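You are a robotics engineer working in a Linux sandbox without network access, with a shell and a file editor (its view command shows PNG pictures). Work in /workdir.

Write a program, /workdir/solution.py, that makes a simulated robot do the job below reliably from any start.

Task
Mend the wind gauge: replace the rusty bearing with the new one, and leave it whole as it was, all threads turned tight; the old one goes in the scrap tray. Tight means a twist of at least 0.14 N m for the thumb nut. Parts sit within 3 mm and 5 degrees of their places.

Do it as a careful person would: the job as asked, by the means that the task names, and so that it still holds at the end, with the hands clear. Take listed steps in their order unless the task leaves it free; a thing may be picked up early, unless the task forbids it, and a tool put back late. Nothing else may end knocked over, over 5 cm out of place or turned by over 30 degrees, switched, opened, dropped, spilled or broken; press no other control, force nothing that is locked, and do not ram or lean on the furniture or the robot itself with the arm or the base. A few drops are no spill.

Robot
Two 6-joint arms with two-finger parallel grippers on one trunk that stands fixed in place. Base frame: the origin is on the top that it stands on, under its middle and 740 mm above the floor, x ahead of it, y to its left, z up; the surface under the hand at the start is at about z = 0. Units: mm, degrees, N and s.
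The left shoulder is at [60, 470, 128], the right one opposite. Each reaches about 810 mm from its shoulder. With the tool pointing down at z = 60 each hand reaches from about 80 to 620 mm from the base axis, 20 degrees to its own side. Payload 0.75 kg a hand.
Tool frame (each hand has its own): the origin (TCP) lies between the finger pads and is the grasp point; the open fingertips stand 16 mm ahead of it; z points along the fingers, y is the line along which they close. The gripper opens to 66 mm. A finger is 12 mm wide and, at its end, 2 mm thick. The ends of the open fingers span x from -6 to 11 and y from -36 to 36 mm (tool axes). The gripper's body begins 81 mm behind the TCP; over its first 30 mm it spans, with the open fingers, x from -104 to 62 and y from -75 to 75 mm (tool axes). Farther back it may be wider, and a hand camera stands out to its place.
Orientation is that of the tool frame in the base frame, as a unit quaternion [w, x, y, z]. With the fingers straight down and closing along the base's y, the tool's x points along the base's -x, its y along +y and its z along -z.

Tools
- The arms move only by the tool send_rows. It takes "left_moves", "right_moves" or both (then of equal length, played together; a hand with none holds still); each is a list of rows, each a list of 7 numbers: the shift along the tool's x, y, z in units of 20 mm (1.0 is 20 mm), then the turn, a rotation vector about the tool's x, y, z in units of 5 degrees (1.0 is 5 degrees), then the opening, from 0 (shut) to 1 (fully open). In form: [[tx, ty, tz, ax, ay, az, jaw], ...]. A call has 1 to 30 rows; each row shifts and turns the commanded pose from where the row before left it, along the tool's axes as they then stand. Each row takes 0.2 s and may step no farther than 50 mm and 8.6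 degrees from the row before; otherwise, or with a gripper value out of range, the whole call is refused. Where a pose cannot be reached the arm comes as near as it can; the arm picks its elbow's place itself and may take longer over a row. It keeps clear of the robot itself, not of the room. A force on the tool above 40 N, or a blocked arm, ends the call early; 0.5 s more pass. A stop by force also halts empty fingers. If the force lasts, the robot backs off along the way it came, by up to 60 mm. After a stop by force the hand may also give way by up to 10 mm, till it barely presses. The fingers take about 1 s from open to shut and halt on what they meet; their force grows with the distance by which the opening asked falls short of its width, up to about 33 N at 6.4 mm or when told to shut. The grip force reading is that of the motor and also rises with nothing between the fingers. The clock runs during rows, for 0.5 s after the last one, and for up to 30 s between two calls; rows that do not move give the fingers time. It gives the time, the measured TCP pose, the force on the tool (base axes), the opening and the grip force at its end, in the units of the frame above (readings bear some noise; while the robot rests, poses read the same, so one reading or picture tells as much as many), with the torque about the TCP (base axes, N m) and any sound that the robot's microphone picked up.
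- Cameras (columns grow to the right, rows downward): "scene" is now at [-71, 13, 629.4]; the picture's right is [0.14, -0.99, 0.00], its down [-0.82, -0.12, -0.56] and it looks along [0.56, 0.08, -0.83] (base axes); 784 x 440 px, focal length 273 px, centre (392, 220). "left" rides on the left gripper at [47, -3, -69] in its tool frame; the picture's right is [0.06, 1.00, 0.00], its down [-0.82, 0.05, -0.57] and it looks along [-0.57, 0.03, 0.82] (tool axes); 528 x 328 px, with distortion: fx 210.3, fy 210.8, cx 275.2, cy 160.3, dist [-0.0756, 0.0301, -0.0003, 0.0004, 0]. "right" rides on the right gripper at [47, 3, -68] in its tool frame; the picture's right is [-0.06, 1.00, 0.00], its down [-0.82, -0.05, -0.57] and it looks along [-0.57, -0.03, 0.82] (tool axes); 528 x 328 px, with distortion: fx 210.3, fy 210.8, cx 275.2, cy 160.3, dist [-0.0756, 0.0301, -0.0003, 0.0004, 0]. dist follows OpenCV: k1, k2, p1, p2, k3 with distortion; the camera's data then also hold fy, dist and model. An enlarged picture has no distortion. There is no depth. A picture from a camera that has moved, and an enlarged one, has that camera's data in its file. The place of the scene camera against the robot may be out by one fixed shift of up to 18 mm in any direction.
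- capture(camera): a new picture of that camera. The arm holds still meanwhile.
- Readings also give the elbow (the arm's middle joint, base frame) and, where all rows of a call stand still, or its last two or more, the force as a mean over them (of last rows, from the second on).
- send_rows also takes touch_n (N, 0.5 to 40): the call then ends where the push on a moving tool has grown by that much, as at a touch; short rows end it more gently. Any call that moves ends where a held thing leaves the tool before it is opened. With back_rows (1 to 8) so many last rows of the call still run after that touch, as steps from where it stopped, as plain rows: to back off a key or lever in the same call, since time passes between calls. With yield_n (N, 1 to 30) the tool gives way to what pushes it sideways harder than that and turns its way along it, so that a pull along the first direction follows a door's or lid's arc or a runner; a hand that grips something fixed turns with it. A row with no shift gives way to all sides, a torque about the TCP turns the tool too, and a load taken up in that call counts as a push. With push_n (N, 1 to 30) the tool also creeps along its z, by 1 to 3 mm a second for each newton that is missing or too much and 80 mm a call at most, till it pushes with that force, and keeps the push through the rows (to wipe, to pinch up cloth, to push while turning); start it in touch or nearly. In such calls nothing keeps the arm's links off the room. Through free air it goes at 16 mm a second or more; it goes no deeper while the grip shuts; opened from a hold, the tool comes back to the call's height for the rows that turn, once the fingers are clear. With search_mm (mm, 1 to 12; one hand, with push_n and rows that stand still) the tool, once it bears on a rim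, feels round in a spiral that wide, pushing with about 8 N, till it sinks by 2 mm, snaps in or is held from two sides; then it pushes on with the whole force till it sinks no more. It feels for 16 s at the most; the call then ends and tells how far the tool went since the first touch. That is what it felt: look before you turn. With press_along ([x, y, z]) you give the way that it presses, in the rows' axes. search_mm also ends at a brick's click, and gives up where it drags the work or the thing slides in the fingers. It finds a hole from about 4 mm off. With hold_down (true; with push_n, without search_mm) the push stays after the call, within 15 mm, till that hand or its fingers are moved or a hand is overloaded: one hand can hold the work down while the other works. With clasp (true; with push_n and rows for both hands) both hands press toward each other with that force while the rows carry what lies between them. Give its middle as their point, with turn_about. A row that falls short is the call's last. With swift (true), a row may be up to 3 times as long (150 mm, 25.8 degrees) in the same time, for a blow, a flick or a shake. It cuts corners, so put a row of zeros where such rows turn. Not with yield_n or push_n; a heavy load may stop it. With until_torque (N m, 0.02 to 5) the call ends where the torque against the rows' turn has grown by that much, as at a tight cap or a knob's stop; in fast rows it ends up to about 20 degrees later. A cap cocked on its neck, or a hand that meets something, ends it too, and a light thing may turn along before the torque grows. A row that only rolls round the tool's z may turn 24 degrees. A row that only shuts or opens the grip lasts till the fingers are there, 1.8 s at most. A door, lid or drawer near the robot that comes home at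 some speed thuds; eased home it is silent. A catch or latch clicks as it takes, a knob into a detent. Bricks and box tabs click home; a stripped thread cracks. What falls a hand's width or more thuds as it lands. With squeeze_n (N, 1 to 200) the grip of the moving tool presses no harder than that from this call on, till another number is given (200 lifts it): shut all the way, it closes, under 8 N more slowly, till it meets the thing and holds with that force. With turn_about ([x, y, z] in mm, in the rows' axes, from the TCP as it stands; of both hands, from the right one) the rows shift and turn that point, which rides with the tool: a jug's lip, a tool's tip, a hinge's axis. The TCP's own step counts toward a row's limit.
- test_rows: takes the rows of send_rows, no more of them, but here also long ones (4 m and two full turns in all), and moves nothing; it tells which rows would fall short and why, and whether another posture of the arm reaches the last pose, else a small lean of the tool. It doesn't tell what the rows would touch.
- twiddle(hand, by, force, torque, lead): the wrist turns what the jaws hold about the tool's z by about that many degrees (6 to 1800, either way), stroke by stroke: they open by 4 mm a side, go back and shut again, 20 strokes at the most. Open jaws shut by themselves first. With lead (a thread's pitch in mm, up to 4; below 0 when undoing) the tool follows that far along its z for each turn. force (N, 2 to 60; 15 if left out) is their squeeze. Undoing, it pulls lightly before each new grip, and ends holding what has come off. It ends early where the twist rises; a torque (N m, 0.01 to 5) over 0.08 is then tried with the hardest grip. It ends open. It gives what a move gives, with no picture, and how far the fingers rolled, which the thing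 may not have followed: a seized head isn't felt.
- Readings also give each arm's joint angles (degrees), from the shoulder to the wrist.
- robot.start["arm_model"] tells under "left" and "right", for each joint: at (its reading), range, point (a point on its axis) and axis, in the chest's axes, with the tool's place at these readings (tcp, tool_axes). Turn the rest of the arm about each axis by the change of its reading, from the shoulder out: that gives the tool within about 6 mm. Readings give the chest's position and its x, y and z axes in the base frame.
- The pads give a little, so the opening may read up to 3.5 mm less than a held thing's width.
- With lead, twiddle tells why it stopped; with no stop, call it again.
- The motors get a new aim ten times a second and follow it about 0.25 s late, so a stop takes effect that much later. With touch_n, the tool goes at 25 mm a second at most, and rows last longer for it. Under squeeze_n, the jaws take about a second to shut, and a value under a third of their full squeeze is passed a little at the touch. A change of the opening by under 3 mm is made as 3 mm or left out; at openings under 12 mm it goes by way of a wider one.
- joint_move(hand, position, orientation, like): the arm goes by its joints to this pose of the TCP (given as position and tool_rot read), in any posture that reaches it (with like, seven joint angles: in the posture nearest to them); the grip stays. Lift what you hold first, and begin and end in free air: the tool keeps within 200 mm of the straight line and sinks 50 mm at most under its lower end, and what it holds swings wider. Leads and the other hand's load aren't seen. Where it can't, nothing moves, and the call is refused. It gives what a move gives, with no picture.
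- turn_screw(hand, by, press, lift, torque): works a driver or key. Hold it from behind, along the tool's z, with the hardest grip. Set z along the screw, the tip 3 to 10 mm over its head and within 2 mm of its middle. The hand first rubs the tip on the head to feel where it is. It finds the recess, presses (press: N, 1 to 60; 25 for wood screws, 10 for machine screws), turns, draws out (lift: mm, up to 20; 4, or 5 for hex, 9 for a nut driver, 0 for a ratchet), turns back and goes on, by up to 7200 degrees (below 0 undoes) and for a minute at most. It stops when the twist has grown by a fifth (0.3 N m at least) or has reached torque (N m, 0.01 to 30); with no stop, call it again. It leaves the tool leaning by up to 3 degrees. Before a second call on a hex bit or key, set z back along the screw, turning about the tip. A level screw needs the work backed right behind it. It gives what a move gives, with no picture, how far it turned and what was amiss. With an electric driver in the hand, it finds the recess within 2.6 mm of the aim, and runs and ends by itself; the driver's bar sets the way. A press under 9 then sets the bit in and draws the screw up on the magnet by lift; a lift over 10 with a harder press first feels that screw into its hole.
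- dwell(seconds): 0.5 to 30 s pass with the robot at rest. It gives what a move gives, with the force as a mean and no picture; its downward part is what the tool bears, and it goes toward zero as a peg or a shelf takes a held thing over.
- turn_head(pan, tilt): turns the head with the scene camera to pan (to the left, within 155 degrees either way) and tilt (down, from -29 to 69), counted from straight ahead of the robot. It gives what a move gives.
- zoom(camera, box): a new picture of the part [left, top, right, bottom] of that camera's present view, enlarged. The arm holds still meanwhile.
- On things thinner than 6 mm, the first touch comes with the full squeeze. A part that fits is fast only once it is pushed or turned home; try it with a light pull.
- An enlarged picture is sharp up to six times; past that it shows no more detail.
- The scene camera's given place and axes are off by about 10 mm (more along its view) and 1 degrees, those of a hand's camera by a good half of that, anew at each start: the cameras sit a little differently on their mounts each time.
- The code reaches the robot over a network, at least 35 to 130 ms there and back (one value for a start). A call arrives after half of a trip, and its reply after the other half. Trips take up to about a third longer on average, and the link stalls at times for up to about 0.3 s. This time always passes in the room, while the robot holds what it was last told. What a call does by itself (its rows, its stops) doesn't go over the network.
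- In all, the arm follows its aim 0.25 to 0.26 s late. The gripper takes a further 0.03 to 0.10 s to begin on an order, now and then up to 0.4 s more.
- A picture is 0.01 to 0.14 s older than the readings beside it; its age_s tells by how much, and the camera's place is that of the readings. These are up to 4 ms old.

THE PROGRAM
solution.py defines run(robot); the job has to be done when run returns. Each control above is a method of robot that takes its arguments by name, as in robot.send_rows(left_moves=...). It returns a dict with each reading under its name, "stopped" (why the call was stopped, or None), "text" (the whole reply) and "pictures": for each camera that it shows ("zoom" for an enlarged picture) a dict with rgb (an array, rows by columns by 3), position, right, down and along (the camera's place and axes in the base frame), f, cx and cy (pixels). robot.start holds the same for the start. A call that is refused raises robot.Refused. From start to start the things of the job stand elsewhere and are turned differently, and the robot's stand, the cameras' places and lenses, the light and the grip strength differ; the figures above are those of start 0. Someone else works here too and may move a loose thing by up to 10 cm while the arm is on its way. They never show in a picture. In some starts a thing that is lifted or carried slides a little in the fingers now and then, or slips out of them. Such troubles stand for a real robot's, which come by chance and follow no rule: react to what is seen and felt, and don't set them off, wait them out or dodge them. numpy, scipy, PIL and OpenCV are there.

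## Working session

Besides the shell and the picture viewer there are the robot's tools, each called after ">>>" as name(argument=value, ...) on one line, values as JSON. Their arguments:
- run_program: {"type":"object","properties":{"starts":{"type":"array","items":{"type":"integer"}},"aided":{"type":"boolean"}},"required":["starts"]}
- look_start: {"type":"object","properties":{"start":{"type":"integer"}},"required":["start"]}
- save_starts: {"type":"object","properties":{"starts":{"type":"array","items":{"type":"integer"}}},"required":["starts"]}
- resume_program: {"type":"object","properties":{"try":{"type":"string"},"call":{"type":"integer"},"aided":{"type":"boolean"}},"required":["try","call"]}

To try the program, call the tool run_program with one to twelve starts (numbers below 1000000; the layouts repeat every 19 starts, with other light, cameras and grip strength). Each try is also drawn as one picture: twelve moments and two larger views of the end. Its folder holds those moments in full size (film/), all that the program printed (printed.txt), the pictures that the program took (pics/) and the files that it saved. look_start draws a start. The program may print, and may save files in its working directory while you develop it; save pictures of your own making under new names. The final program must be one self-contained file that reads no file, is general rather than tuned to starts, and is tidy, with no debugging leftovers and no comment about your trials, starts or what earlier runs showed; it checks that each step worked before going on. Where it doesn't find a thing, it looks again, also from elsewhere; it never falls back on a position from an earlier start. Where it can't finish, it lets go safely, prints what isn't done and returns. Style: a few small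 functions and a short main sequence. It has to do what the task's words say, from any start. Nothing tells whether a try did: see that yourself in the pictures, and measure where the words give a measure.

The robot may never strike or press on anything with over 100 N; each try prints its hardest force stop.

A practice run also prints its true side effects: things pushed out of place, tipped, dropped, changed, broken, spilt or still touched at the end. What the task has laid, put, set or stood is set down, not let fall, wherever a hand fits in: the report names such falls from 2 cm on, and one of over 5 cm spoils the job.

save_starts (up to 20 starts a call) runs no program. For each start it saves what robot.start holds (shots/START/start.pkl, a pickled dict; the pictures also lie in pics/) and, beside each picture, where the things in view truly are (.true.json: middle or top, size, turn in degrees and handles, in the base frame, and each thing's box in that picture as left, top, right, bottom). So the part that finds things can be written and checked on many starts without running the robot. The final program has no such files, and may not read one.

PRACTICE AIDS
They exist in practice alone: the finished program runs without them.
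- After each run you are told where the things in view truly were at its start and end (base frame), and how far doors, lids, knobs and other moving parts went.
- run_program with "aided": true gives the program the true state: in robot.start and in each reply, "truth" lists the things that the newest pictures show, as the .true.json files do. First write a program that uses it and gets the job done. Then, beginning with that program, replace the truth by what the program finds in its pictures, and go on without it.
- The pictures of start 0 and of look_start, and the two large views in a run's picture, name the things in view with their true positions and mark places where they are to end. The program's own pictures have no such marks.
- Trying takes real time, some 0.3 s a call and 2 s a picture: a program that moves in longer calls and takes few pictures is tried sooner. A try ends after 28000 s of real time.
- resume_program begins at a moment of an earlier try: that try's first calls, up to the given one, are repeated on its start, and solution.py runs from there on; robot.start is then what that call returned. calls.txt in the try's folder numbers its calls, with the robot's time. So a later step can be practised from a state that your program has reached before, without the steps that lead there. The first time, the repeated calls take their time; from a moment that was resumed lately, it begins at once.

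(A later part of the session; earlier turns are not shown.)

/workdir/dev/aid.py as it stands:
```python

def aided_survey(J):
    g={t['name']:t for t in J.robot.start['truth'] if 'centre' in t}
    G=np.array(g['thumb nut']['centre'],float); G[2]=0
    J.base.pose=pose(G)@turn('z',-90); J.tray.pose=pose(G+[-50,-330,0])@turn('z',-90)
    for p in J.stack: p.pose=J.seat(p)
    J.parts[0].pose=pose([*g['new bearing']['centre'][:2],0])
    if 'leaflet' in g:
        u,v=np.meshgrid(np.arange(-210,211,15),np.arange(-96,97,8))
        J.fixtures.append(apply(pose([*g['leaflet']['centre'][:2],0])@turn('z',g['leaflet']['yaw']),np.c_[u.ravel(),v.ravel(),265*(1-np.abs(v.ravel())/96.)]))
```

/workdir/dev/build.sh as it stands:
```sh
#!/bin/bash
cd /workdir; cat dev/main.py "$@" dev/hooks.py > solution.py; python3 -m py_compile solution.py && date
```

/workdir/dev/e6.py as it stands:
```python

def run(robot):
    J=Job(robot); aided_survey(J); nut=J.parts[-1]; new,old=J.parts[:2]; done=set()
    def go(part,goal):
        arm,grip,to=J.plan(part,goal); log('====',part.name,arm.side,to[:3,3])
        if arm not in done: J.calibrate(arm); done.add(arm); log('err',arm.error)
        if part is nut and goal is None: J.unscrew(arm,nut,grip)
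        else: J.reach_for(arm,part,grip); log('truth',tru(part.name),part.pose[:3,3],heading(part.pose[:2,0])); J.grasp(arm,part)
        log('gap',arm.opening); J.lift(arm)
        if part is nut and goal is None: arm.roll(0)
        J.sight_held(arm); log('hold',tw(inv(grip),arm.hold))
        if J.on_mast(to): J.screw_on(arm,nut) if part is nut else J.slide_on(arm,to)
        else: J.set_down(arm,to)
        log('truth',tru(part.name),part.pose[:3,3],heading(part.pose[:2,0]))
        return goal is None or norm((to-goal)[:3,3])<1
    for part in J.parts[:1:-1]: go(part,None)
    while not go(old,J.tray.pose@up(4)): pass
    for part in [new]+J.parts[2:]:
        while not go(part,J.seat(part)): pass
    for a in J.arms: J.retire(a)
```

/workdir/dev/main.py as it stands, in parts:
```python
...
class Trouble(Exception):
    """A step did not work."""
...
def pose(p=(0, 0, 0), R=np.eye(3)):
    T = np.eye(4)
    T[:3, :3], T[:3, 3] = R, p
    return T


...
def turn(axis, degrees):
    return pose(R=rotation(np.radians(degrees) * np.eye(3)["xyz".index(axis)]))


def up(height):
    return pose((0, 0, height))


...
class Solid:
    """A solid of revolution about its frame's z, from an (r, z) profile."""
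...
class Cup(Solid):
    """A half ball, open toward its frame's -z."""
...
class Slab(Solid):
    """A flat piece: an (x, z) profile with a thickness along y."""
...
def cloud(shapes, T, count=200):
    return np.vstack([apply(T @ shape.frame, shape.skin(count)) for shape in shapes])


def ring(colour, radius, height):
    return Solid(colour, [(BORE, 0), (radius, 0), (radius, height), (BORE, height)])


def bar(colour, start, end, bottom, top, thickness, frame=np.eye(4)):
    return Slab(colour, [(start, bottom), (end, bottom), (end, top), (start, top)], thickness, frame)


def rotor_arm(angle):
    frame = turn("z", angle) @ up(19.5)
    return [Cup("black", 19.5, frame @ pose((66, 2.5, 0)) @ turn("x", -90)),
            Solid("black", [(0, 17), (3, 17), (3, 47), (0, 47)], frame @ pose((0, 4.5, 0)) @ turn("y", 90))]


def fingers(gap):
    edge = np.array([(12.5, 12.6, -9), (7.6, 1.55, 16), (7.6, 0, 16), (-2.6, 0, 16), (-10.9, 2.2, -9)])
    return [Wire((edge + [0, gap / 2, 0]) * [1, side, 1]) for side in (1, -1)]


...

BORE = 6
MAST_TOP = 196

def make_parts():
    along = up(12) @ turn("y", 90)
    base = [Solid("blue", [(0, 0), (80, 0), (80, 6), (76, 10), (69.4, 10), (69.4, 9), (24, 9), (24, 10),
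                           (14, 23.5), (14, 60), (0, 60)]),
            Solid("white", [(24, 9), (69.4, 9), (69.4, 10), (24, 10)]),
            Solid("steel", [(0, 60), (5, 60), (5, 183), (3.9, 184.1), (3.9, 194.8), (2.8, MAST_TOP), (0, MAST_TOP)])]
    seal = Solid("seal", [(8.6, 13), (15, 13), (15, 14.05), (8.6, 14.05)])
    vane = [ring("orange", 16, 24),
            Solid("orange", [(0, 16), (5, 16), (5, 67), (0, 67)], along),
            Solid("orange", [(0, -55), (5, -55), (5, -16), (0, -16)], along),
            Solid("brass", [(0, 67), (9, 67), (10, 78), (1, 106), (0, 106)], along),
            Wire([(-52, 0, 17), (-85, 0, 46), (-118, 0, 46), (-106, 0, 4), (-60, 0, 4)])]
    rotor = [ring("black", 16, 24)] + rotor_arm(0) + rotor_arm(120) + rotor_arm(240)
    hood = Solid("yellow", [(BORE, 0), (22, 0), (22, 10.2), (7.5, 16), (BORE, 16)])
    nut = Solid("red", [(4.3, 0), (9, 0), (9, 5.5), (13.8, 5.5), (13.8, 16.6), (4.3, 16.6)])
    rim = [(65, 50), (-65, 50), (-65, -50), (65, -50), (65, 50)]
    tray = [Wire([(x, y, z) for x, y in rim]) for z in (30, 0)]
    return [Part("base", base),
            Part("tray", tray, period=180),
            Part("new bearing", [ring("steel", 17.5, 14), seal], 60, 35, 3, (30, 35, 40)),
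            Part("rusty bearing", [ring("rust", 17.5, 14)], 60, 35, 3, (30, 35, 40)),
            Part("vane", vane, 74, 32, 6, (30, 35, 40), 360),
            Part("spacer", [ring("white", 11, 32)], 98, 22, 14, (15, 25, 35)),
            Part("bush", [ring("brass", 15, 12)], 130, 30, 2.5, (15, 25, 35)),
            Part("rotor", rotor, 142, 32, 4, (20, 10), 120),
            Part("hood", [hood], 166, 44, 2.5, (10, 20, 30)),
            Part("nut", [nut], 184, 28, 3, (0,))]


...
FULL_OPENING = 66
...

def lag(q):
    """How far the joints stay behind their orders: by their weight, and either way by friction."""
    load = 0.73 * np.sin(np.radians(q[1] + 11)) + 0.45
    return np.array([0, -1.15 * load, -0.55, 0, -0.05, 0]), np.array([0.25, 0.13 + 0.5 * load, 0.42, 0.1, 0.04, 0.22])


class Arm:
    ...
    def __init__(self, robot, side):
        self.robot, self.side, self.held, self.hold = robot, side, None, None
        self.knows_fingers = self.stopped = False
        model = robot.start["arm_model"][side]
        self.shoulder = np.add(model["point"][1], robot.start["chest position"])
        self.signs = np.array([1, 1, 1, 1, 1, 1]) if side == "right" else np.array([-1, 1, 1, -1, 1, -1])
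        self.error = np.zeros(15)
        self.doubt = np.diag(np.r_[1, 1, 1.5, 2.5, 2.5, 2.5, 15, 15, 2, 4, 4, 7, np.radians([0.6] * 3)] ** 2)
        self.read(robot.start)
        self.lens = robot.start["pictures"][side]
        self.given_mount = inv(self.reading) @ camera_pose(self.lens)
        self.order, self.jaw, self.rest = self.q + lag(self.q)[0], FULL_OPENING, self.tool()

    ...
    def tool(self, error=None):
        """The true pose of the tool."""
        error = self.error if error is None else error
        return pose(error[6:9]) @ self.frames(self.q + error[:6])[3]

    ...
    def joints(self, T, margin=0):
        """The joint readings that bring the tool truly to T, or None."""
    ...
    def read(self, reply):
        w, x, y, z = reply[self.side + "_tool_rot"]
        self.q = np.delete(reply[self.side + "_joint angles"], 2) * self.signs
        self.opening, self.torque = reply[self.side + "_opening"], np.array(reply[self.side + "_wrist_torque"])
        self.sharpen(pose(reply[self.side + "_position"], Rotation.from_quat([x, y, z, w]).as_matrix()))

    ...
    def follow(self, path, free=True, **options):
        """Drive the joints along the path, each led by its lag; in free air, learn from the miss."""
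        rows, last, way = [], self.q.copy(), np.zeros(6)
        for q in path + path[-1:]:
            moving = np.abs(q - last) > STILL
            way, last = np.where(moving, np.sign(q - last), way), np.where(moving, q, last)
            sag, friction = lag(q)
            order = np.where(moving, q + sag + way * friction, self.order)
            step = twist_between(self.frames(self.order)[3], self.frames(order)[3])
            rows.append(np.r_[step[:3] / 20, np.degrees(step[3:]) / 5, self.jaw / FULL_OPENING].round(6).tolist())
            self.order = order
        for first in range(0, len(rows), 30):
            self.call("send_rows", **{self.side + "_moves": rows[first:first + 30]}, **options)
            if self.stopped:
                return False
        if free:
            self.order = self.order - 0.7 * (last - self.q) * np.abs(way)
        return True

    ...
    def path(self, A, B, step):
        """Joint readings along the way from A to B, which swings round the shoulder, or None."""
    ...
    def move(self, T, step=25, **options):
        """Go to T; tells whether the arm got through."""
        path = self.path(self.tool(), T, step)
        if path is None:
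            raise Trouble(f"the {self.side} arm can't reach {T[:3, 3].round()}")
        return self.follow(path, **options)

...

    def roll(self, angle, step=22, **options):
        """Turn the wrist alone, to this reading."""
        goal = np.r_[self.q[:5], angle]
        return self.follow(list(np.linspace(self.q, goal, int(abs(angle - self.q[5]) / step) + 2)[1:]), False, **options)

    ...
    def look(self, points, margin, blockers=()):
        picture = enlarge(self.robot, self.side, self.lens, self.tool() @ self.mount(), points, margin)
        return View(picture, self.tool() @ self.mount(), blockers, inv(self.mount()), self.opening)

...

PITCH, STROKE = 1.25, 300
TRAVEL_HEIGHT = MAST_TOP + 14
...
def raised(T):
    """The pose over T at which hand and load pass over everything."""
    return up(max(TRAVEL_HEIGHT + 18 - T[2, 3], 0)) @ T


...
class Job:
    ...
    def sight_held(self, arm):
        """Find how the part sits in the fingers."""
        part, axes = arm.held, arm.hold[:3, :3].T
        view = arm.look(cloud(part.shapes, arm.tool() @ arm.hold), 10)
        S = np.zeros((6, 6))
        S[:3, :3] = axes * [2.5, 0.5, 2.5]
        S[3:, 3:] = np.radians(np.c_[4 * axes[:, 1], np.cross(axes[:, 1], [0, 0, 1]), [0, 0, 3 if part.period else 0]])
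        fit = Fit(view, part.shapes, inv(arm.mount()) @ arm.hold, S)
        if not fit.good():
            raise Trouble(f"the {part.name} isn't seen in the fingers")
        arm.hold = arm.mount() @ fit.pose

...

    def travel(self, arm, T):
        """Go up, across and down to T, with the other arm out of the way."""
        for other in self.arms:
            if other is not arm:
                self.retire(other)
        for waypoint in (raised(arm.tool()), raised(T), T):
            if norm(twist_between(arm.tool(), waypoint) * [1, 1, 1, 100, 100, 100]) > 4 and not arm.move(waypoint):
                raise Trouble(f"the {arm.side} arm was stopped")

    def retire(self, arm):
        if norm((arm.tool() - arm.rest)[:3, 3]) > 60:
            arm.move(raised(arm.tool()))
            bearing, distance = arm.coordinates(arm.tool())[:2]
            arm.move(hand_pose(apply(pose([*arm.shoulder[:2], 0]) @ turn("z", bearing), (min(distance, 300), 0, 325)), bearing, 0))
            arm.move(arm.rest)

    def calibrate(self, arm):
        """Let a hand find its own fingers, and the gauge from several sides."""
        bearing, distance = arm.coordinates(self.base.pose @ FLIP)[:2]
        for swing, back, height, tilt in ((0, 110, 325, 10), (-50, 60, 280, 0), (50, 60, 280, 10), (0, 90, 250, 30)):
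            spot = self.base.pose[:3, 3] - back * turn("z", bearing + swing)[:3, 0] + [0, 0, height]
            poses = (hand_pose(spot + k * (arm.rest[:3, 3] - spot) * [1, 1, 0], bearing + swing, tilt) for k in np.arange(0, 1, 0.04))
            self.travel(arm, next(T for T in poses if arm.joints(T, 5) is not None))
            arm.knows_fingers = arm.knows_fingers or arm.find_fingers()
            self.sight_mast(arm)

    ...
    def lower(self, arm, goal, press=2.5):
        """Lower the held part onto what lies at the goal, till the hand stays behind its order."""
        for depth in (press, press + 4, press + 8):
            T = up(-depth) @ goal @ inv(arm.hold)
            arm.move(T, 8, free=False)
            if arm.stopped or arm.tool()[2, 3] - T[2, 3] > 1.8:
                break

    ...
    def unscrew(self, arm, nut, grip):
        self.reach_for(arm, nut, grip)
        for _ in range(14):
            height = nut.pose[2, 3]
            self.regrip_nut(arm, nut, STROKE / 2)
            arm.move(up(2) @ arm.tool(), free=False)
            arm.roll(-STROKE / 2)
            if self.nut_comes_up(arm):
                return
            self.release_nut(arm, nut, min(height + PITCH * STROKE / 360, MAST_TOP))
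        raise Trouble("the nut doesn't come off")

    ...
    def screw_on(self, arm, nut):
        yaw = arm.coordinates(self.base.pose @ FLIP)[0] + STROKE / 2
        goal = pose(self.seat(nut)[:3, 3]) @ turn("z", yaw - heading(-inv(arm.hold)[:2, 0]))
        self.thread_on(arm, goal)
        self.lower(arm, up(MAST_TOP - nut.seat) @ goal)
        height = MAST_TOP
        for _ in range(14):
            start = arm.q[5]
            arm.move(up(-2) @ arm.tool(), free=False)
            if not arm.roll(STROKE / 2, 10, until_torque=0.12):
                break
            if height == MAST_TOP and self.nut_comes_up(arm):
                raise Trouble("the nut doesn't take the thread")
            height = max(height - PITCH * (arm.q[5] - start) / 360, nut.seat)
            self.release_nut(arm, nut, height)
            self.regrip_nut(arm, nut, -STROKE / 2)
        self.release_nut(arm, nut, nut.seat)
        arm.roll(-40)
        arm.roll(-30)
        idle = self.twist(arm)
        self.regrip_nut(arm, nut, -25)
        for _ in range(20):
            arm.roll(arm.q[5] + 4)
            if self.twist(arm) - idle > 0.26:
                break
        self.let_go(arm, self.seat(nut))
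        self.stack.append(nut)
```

View /workdir/pics/m.png

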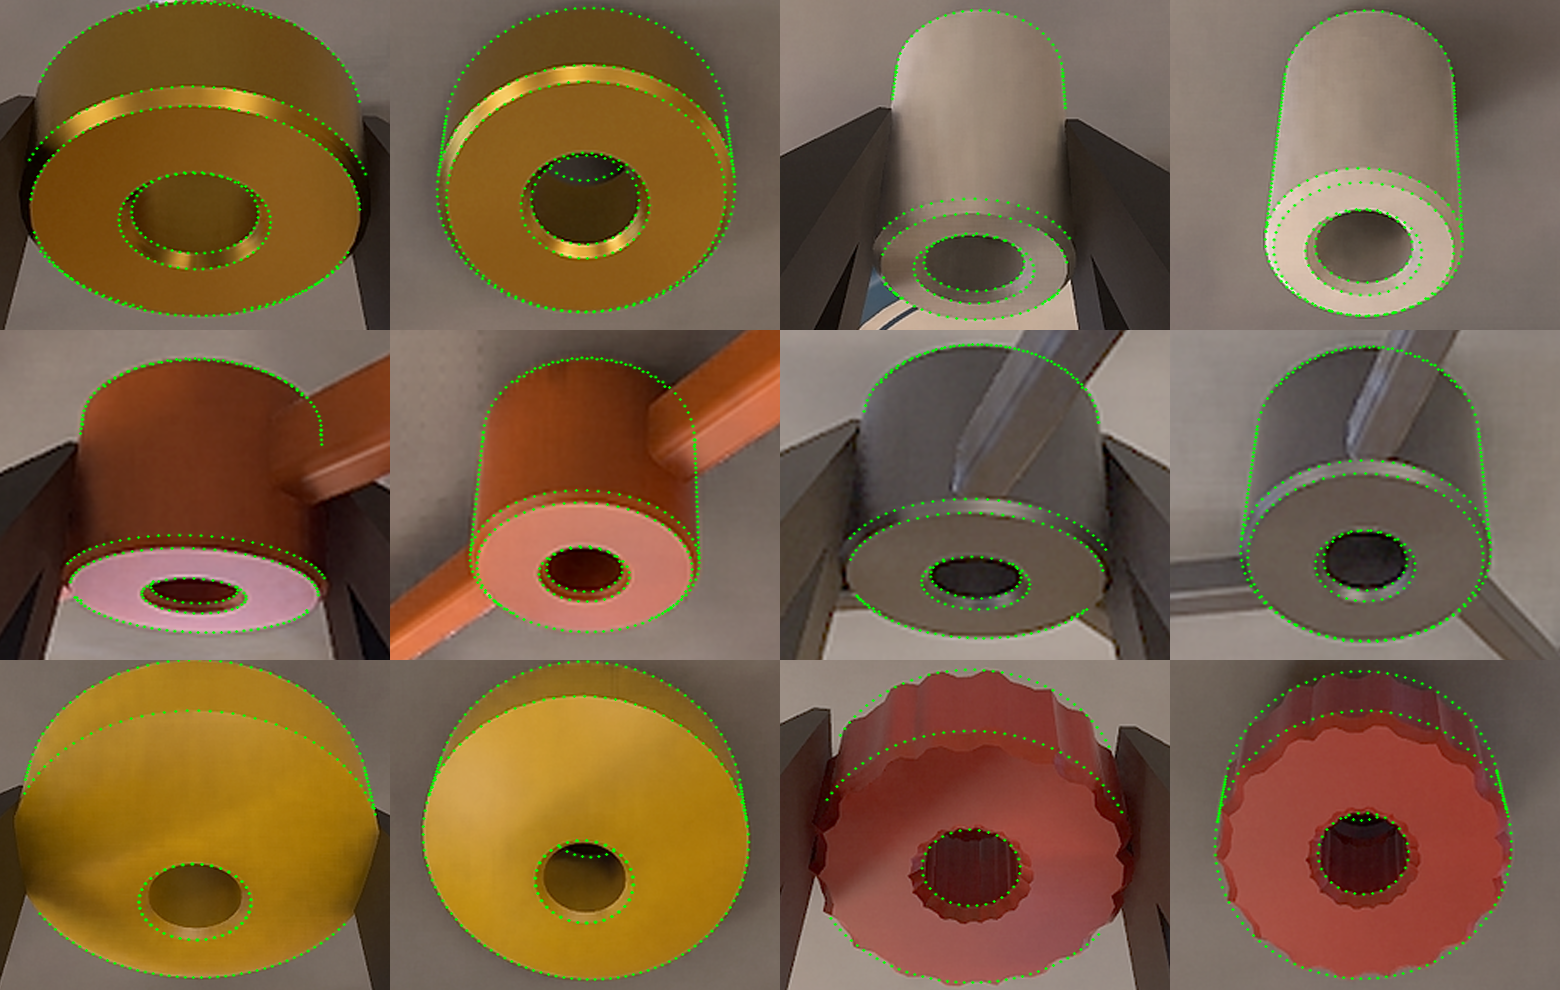

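```bash
cd /workdir
python3 - <<'E'
s=open('dev/main.py').read()
def rep(a,b):
    global s
    assert s.count(a)>=1,a
    s=s.replace(a,b)
rep('''    return Solid(colour, [(BORE, 0), (radius, 0), (radius, height), (BORE, height)])''','''    return Solid(colour, [(BORE + 1, 0), (radius - 1, 0), (radius, 1), (radius, height - 1),
                          (radius - 1, height), (BORE + 1, height), (BORE, height - 1), (BORE, 1)])''')
rep('BORE = 6\n','BORE = 5.4\n')
a=s.index('def rotor_arm'); b=s.index('def fingers')
s=s[:a]+'''def rotor_arm(angle):
    return [Cup("black", 20.9, turn("z", angle) @ pose((66.7, 2.3, 20.2)) @ turn("x", -90)),
            bar("black", 15, 47, 15.4, 22, 4.4, turn("z", angle) @ pose((0, 5.2, 0)))]


'''+s[b:]
a=s.index('    vane = [ring'); b=s.index('    rotor = [ring')
s=s[:a]+'''    vane = [ring("orange", 16, 24), bar("orange", 15, 68, 6.5, 15, 7.3), bar("orange", -70, -15, 6.5, 15, 7.3),
            Solid("brass", [(0, 68.3), (8.9, 68.3), (8.9, 79.7), (0.5, 105.5), (0, 105.5)], up(11) @ turn("y", 90)),
            Slab("orange", [(-52.5, 15), (-85.5, 45.8), (-117.6, 45.8), (-104, 3), (-60, 3)], 2.8)]
'''+s[b:]
rep('''    along = up(12) @ turn("y", 90)\n''','')
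rep('''[(BORE, 0), (22, 0), (22, 10.2), (7.5, 16), (BORE, 16)]''','''[(BORE, 0), (22, 0), (22, 10), (BORE + 1, 16), (BORE, 15)]''')
rep('''[(4.3, 0), (9, 0), (9, 5.5), (13.8, 5.5), (13.8, 16.6), (4.3, 16.6)]''','''[(4.2, 0), (9, 0), (9, 6), (13.6, 6), (13.6, 16), (12.6, 17), (5.2, 17), (4.2, 16)]''')
rep('''def lag(q):
    """How far the joints stay behind their orders: by their weight, and either way by friction."""
    load = 0.73 * np.sin(np.radians(q[1] + 11)) + 0.45
    return np.array([0, -1.15 * load, -0.55, 0, -0.05, 0]), np.array([0.25, 0.13 + 0.5 * load, 0.42, 0.1, 0.04, 0.22])
''','''def lag(q):
    """How far the joints stay behind their orders: by their weight, and either way by friction."""
    load = 0.73 * np.sin(np.radians(q[1] + 11)) + 0.45
    return np.array([0, -1.15 * load, -0.55, 0, -0.05, 0]), np.array([0.27, 0.16 + 0.5 * load, 0.46, 0.12, 0.06, 0.24])
''')
rep('''self.order, self.jaw, self.rest = self.q + lag(self.q)[0], FULL_OPENING, self.tool()''','''self.order, self.friction, self.jaw, self.rest = self.q + lag(self.q)[0], np.zeros(6), FULL_OPENING, self.q''')
rep('''        rows, last, way = [], self.q.copy(), np.zeros(6)''','''        rows, start, last, way = [], self.q, self.q, np.zeros(6)''')
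rep('q + sag + way * friction, self.order','q + sag + way * (friction + self.friction), self.order')
rep('''            self.order = self.order - 0.7 * (last - self.q) * np.abs(way)
''','''            miss = np.clip(last - self.q, -0.6, 0.6)
            self.order = self.order - 0.6 * miss * np.abs(way)
            self.friction = np.clip(self.friction + 0.15 * miss * way * (np.abs(last - start) > 1.5), -0.15, 0.3)
''')
rep('''    def roll(self, angle''','''    def swing(self, goal):
        """Go to these joint readings, all joints in step."""
        return self.follow(list(np.linspace(self.q, goal, int(np.abs(goal - self.q).sum() / 4) + 2)[1:]))

    def roll(self, angle''')
a=s.index('    def travel(self'); b=s.index('    def calibrate')
s=s[:a]+'''    def travel(self, arm, T):
        """Go up, across and down to T, with the other arm out of the way."""
        for other in self.arms:
            if other is not arm:
                self.retire(other)
        for waypoint in (raised(arm.tool()), raised(T), T):
            q = arm.joints(waypoint)
            if q is None or np.abs(q - arm.q).max() < 1:
                continue
            if arm.path(arm.tool(), waypoint, 25) is None:
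                arm.swing(np.r_[arm.q[0], arm.rest[1:]]) and arm.swing(np.r_[q[0], arm.rest[1:]]) and arm.swing(q)
            else:
                arm.move(waypoint)
            if arm.stopped:
                raise Trouble(f"the {arm.side} arm was stopped")
        if q is None:
            raise Trouble(f"the {arm.side} arm can't reach {T[:3, 3].round()}")

    def retire(self, arm):
        if np.abs(arm.q - arm.rest).max() > 5:
            arm.move(raised(arm.tool()))
            arm.swing(np.r_[arm.q[0], arm.rest[1:]])
            arm.swing(arm.rest)

'''+s[b:]
rep('''(arm.rest[:3, 3] - spot) * [1, 1, 0]''','''(arm.shoulder + [240, 0, 0] - spot) * [1, 1, 0]''')
rep('''view = arm.look(cloud(part.shapes, arm.tool() @ arm.hold), 10)''','''view = arm.look(cloud(part.shapes[:1], arm.tool() @ arm.hold), 22 if part.period else 10)''')
rep('''PITCH, STROKE = 1.25, 300''','''PITCH, THREAD_TOP, STROKE = 1.25, 192, 300''')
rep('''min(height + PITCH * STROKE / 360, MAST_TOP)''','''min(height + PITCH * STROKE / 360, THREAD_TOP)''')
rep('''        self.lower(arm, up(MAST_TOP - nut.seat) @ goal)
        height = MAST_TOP''','''        self.lower(arm, up(THREAD_TOP - nut.seat) @ goal)
        height = THREAD_TOP''')
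rep('if height == MAST_TOP and','if height == THREAD_TOP and')
open('dev/main.py','w').write(s)
E
dev/build.sh dev/aid.py dev/e6.py
```

```text
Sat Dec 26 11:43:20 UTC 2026
```

>>> run_program(starts=[4,16], aided=true)

```text
start 4: the program ran to its end; ended at 278 s after 168 calls; force stops 0; side effects: none; picture: runs/012_start4/film.png
truly, at the start (base frame, mm): new bearing middle [185.0, 314.0, 7.0], turned -170.0 degrees; wind vane middle [276.0, 116.0, 97.0], turned -90.0 degrees; long spacer middle [276.0, 110.0, 114.0], turned -90.0 degrees; brass bush middle [276.0, 110.0, 136.0], turned -90.0 degrees; cup rotor middle [274.0, 95.0, 162.0], turned -90.0 degrees; rain hood middle [276.0, 110.0, 174.0], turned -90.0 degrees; thumb nut middle [276.0, 110.0, 192.0], turned -90.0 degrees; rusty bearing middle [276.0, 110.0, 67.0], turned -90.0 degrees; scrap tray top [226.0, -220.0, 4.0], turned -90.0 degrees; leaflet middle [478.0, 513.0, 133.0], turned -87.0 degrees; scrap tray middle [226.0, -220.0, 15.0], turned -90.0 degrees
truly, at the end (base frame, mm): new bearing middle [185.0, 314.0, 7.0], turned -170.0 degrees; wind vane middle [275.0, 116.0, 97.0], turned -85.0 degrees; long spacer middle [170.0, 208.0, 16.0], turned -100.0 degrees; brass bush middle [320.0, 329.0, 6.0], turned -81.0 degrees; cup rotor middle [462.0, 48.0, 20.0], turned -120.0 degrees; rain hood middle [441.0, 209.0, 8.0], turned -105.0 degrees; thumb nut middle [351.0, 239.0, 9.0], turned -113.0 degrees; rusty bearing middle [276.0, 110.0, 67.0], turned -90.0 degrees; scrap tray top [226.0, -220.0, 4.0], turned -90.0 degrees; scrap tray middle [226.0, -220.0, 15.0], turned -90.0 degrees
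  File "solution.py", line 959, in run
    for part in J.parts[:1:-1]: go(part,None)
                                ~~^^^^^^^^^^^
  File "solution.py", line 952, in go
    log('gap',arm.opening); J.lift(arm)
                            ~~~~~~^^^^^
  File "solution.py", line 1016, in g
    log('>',name,*[getattr(x,'name',getattr(x,'side','')) for x in a]); return f(s,*a,**k)
                                                                               ~^^^^^^^^^^
  File "solution.py", line 826, in lift
    raise Trouble(f"the {part.name} slipped out")
<run_path>.Trouble: the vane slipped out

start 16: the program ran to its end; ended at 140 s after 78 calls; force stops 0; side effects: gauge nut is still touched; picture: runs/012_start16/film.png
truly, at the start (base frame, mm): new bearing middle [129.0, 256.0, 7.0], turned -90.0 degrees; wind vane middle [226.0, 16.0, 97.0], turned -90.0 degrees; long spacer middle [226.0, 10.0, 114.0], turned -90.0 degrees; brass bush middle [226.0, 10.0, 136.0], turned -90.0 degrees; cup rotor middle [224.0, -5.0, 162.0], turned -90.0 degrees; rain hood middle [226.0, 10.0, 174.0], turned -90.0 degrees; thumb nut middle [226.0, 10.0, 192.0], turned -90.0 degrees; rusty bearing middle [226.0, 10.0, 67.0], turned -90.0 degrees; scrap tray top [176.0, -320.0, 4.0], turned -90.0 degrees; leaflet middle [440.0, 367.0, 133.0], turned -94.0 degrees; scrap tray middle [176.0, -320.0, 15.0], turned -90.0 degrees
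truly, at the end (base frame, mm): new bearing middle [129.0, 256.0, 7.0], turned -90.0 degrees; wind vane middle [226.0, 16.0, 97.0], turned -90.0 degrees; long spacer middle [226.0, 10.0, 114.0], turned -90.0 degrees; brass bush middle [226.0, 10.0, 136.0], turned -90.0 degrees; cup rotor middle [224.0, -5.0, 162.0], turned -90.0 degrees; rain hood middle [226.0, 10.0, 174.0], turned -90.0 degrees; thumb nut middle [227.0, 8.0, 217.0], turned -46.0 degrees; rusty bearing middle [226.0, 10.0, 67.0], turned -90.0 degrees; scrap tray top [176.0, -320.0, 4.0], turned -90.0 degrees; scrap tray middle [176.0, -320.0, 15.0], turned -90.0 degrees; leaflet middle [440.0, 367.0, 133.0], turned -94.0 degrees
  else: J.set_down(arm,to)
          ~~~~~~~~~~^^^^^^^^
  File "solution.py", line 1016, in g
    log('>',name,*[getattr(x,'name',getattr(x,'side','')) for x in a]); return f(s,*a,**k)
                                                                               ~^^^^^^^^^^
  File "solution.py", line 844, in set_down
    self.travel(arm, up(30) @ goal @ inv(arm.hold))
    ~~~~~~~~~~~^^^^^^^^^^^^^^^^^^^^^^^^^^^^^^^^^^^^
  File "solution.py", line 781, in travel
    raise Trouble(f"the {arm.side} arm can't reach {T[:3, 3].round()}")
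<run_path>.Trouble: the left arm can't reach [260. 210.  49.]
```

```bash
cd /workdir && ls dev runs && wc -l dev/main.py
```

```text
dev:
a3.py
a3b.py
a4.py
a5.py
a6.py
a7.py
a8.py
aid.py
ba.py
ba2.py
ba4.pkl
build.sh
e1.py
e2.py
e3.py
e4.py
e5.py
e6.py
fing.py
geo.py
hooks.py
kin.py
layouts.pkl
lib0.py
main.py
main_v1.py
mont.py
plot.py
res4.pkl
sim_plan.py
t1.py
t2.py
t3.py
t4.py
tools.py
vis0.py

runs:
002_start0
003_start4
004_start4
005_start16
005_start4
006_start16
007_start16
007_start4
008_start4
009_start4
010_start4
011_start4
012_start16
012_start4
933 dev/main.py
```

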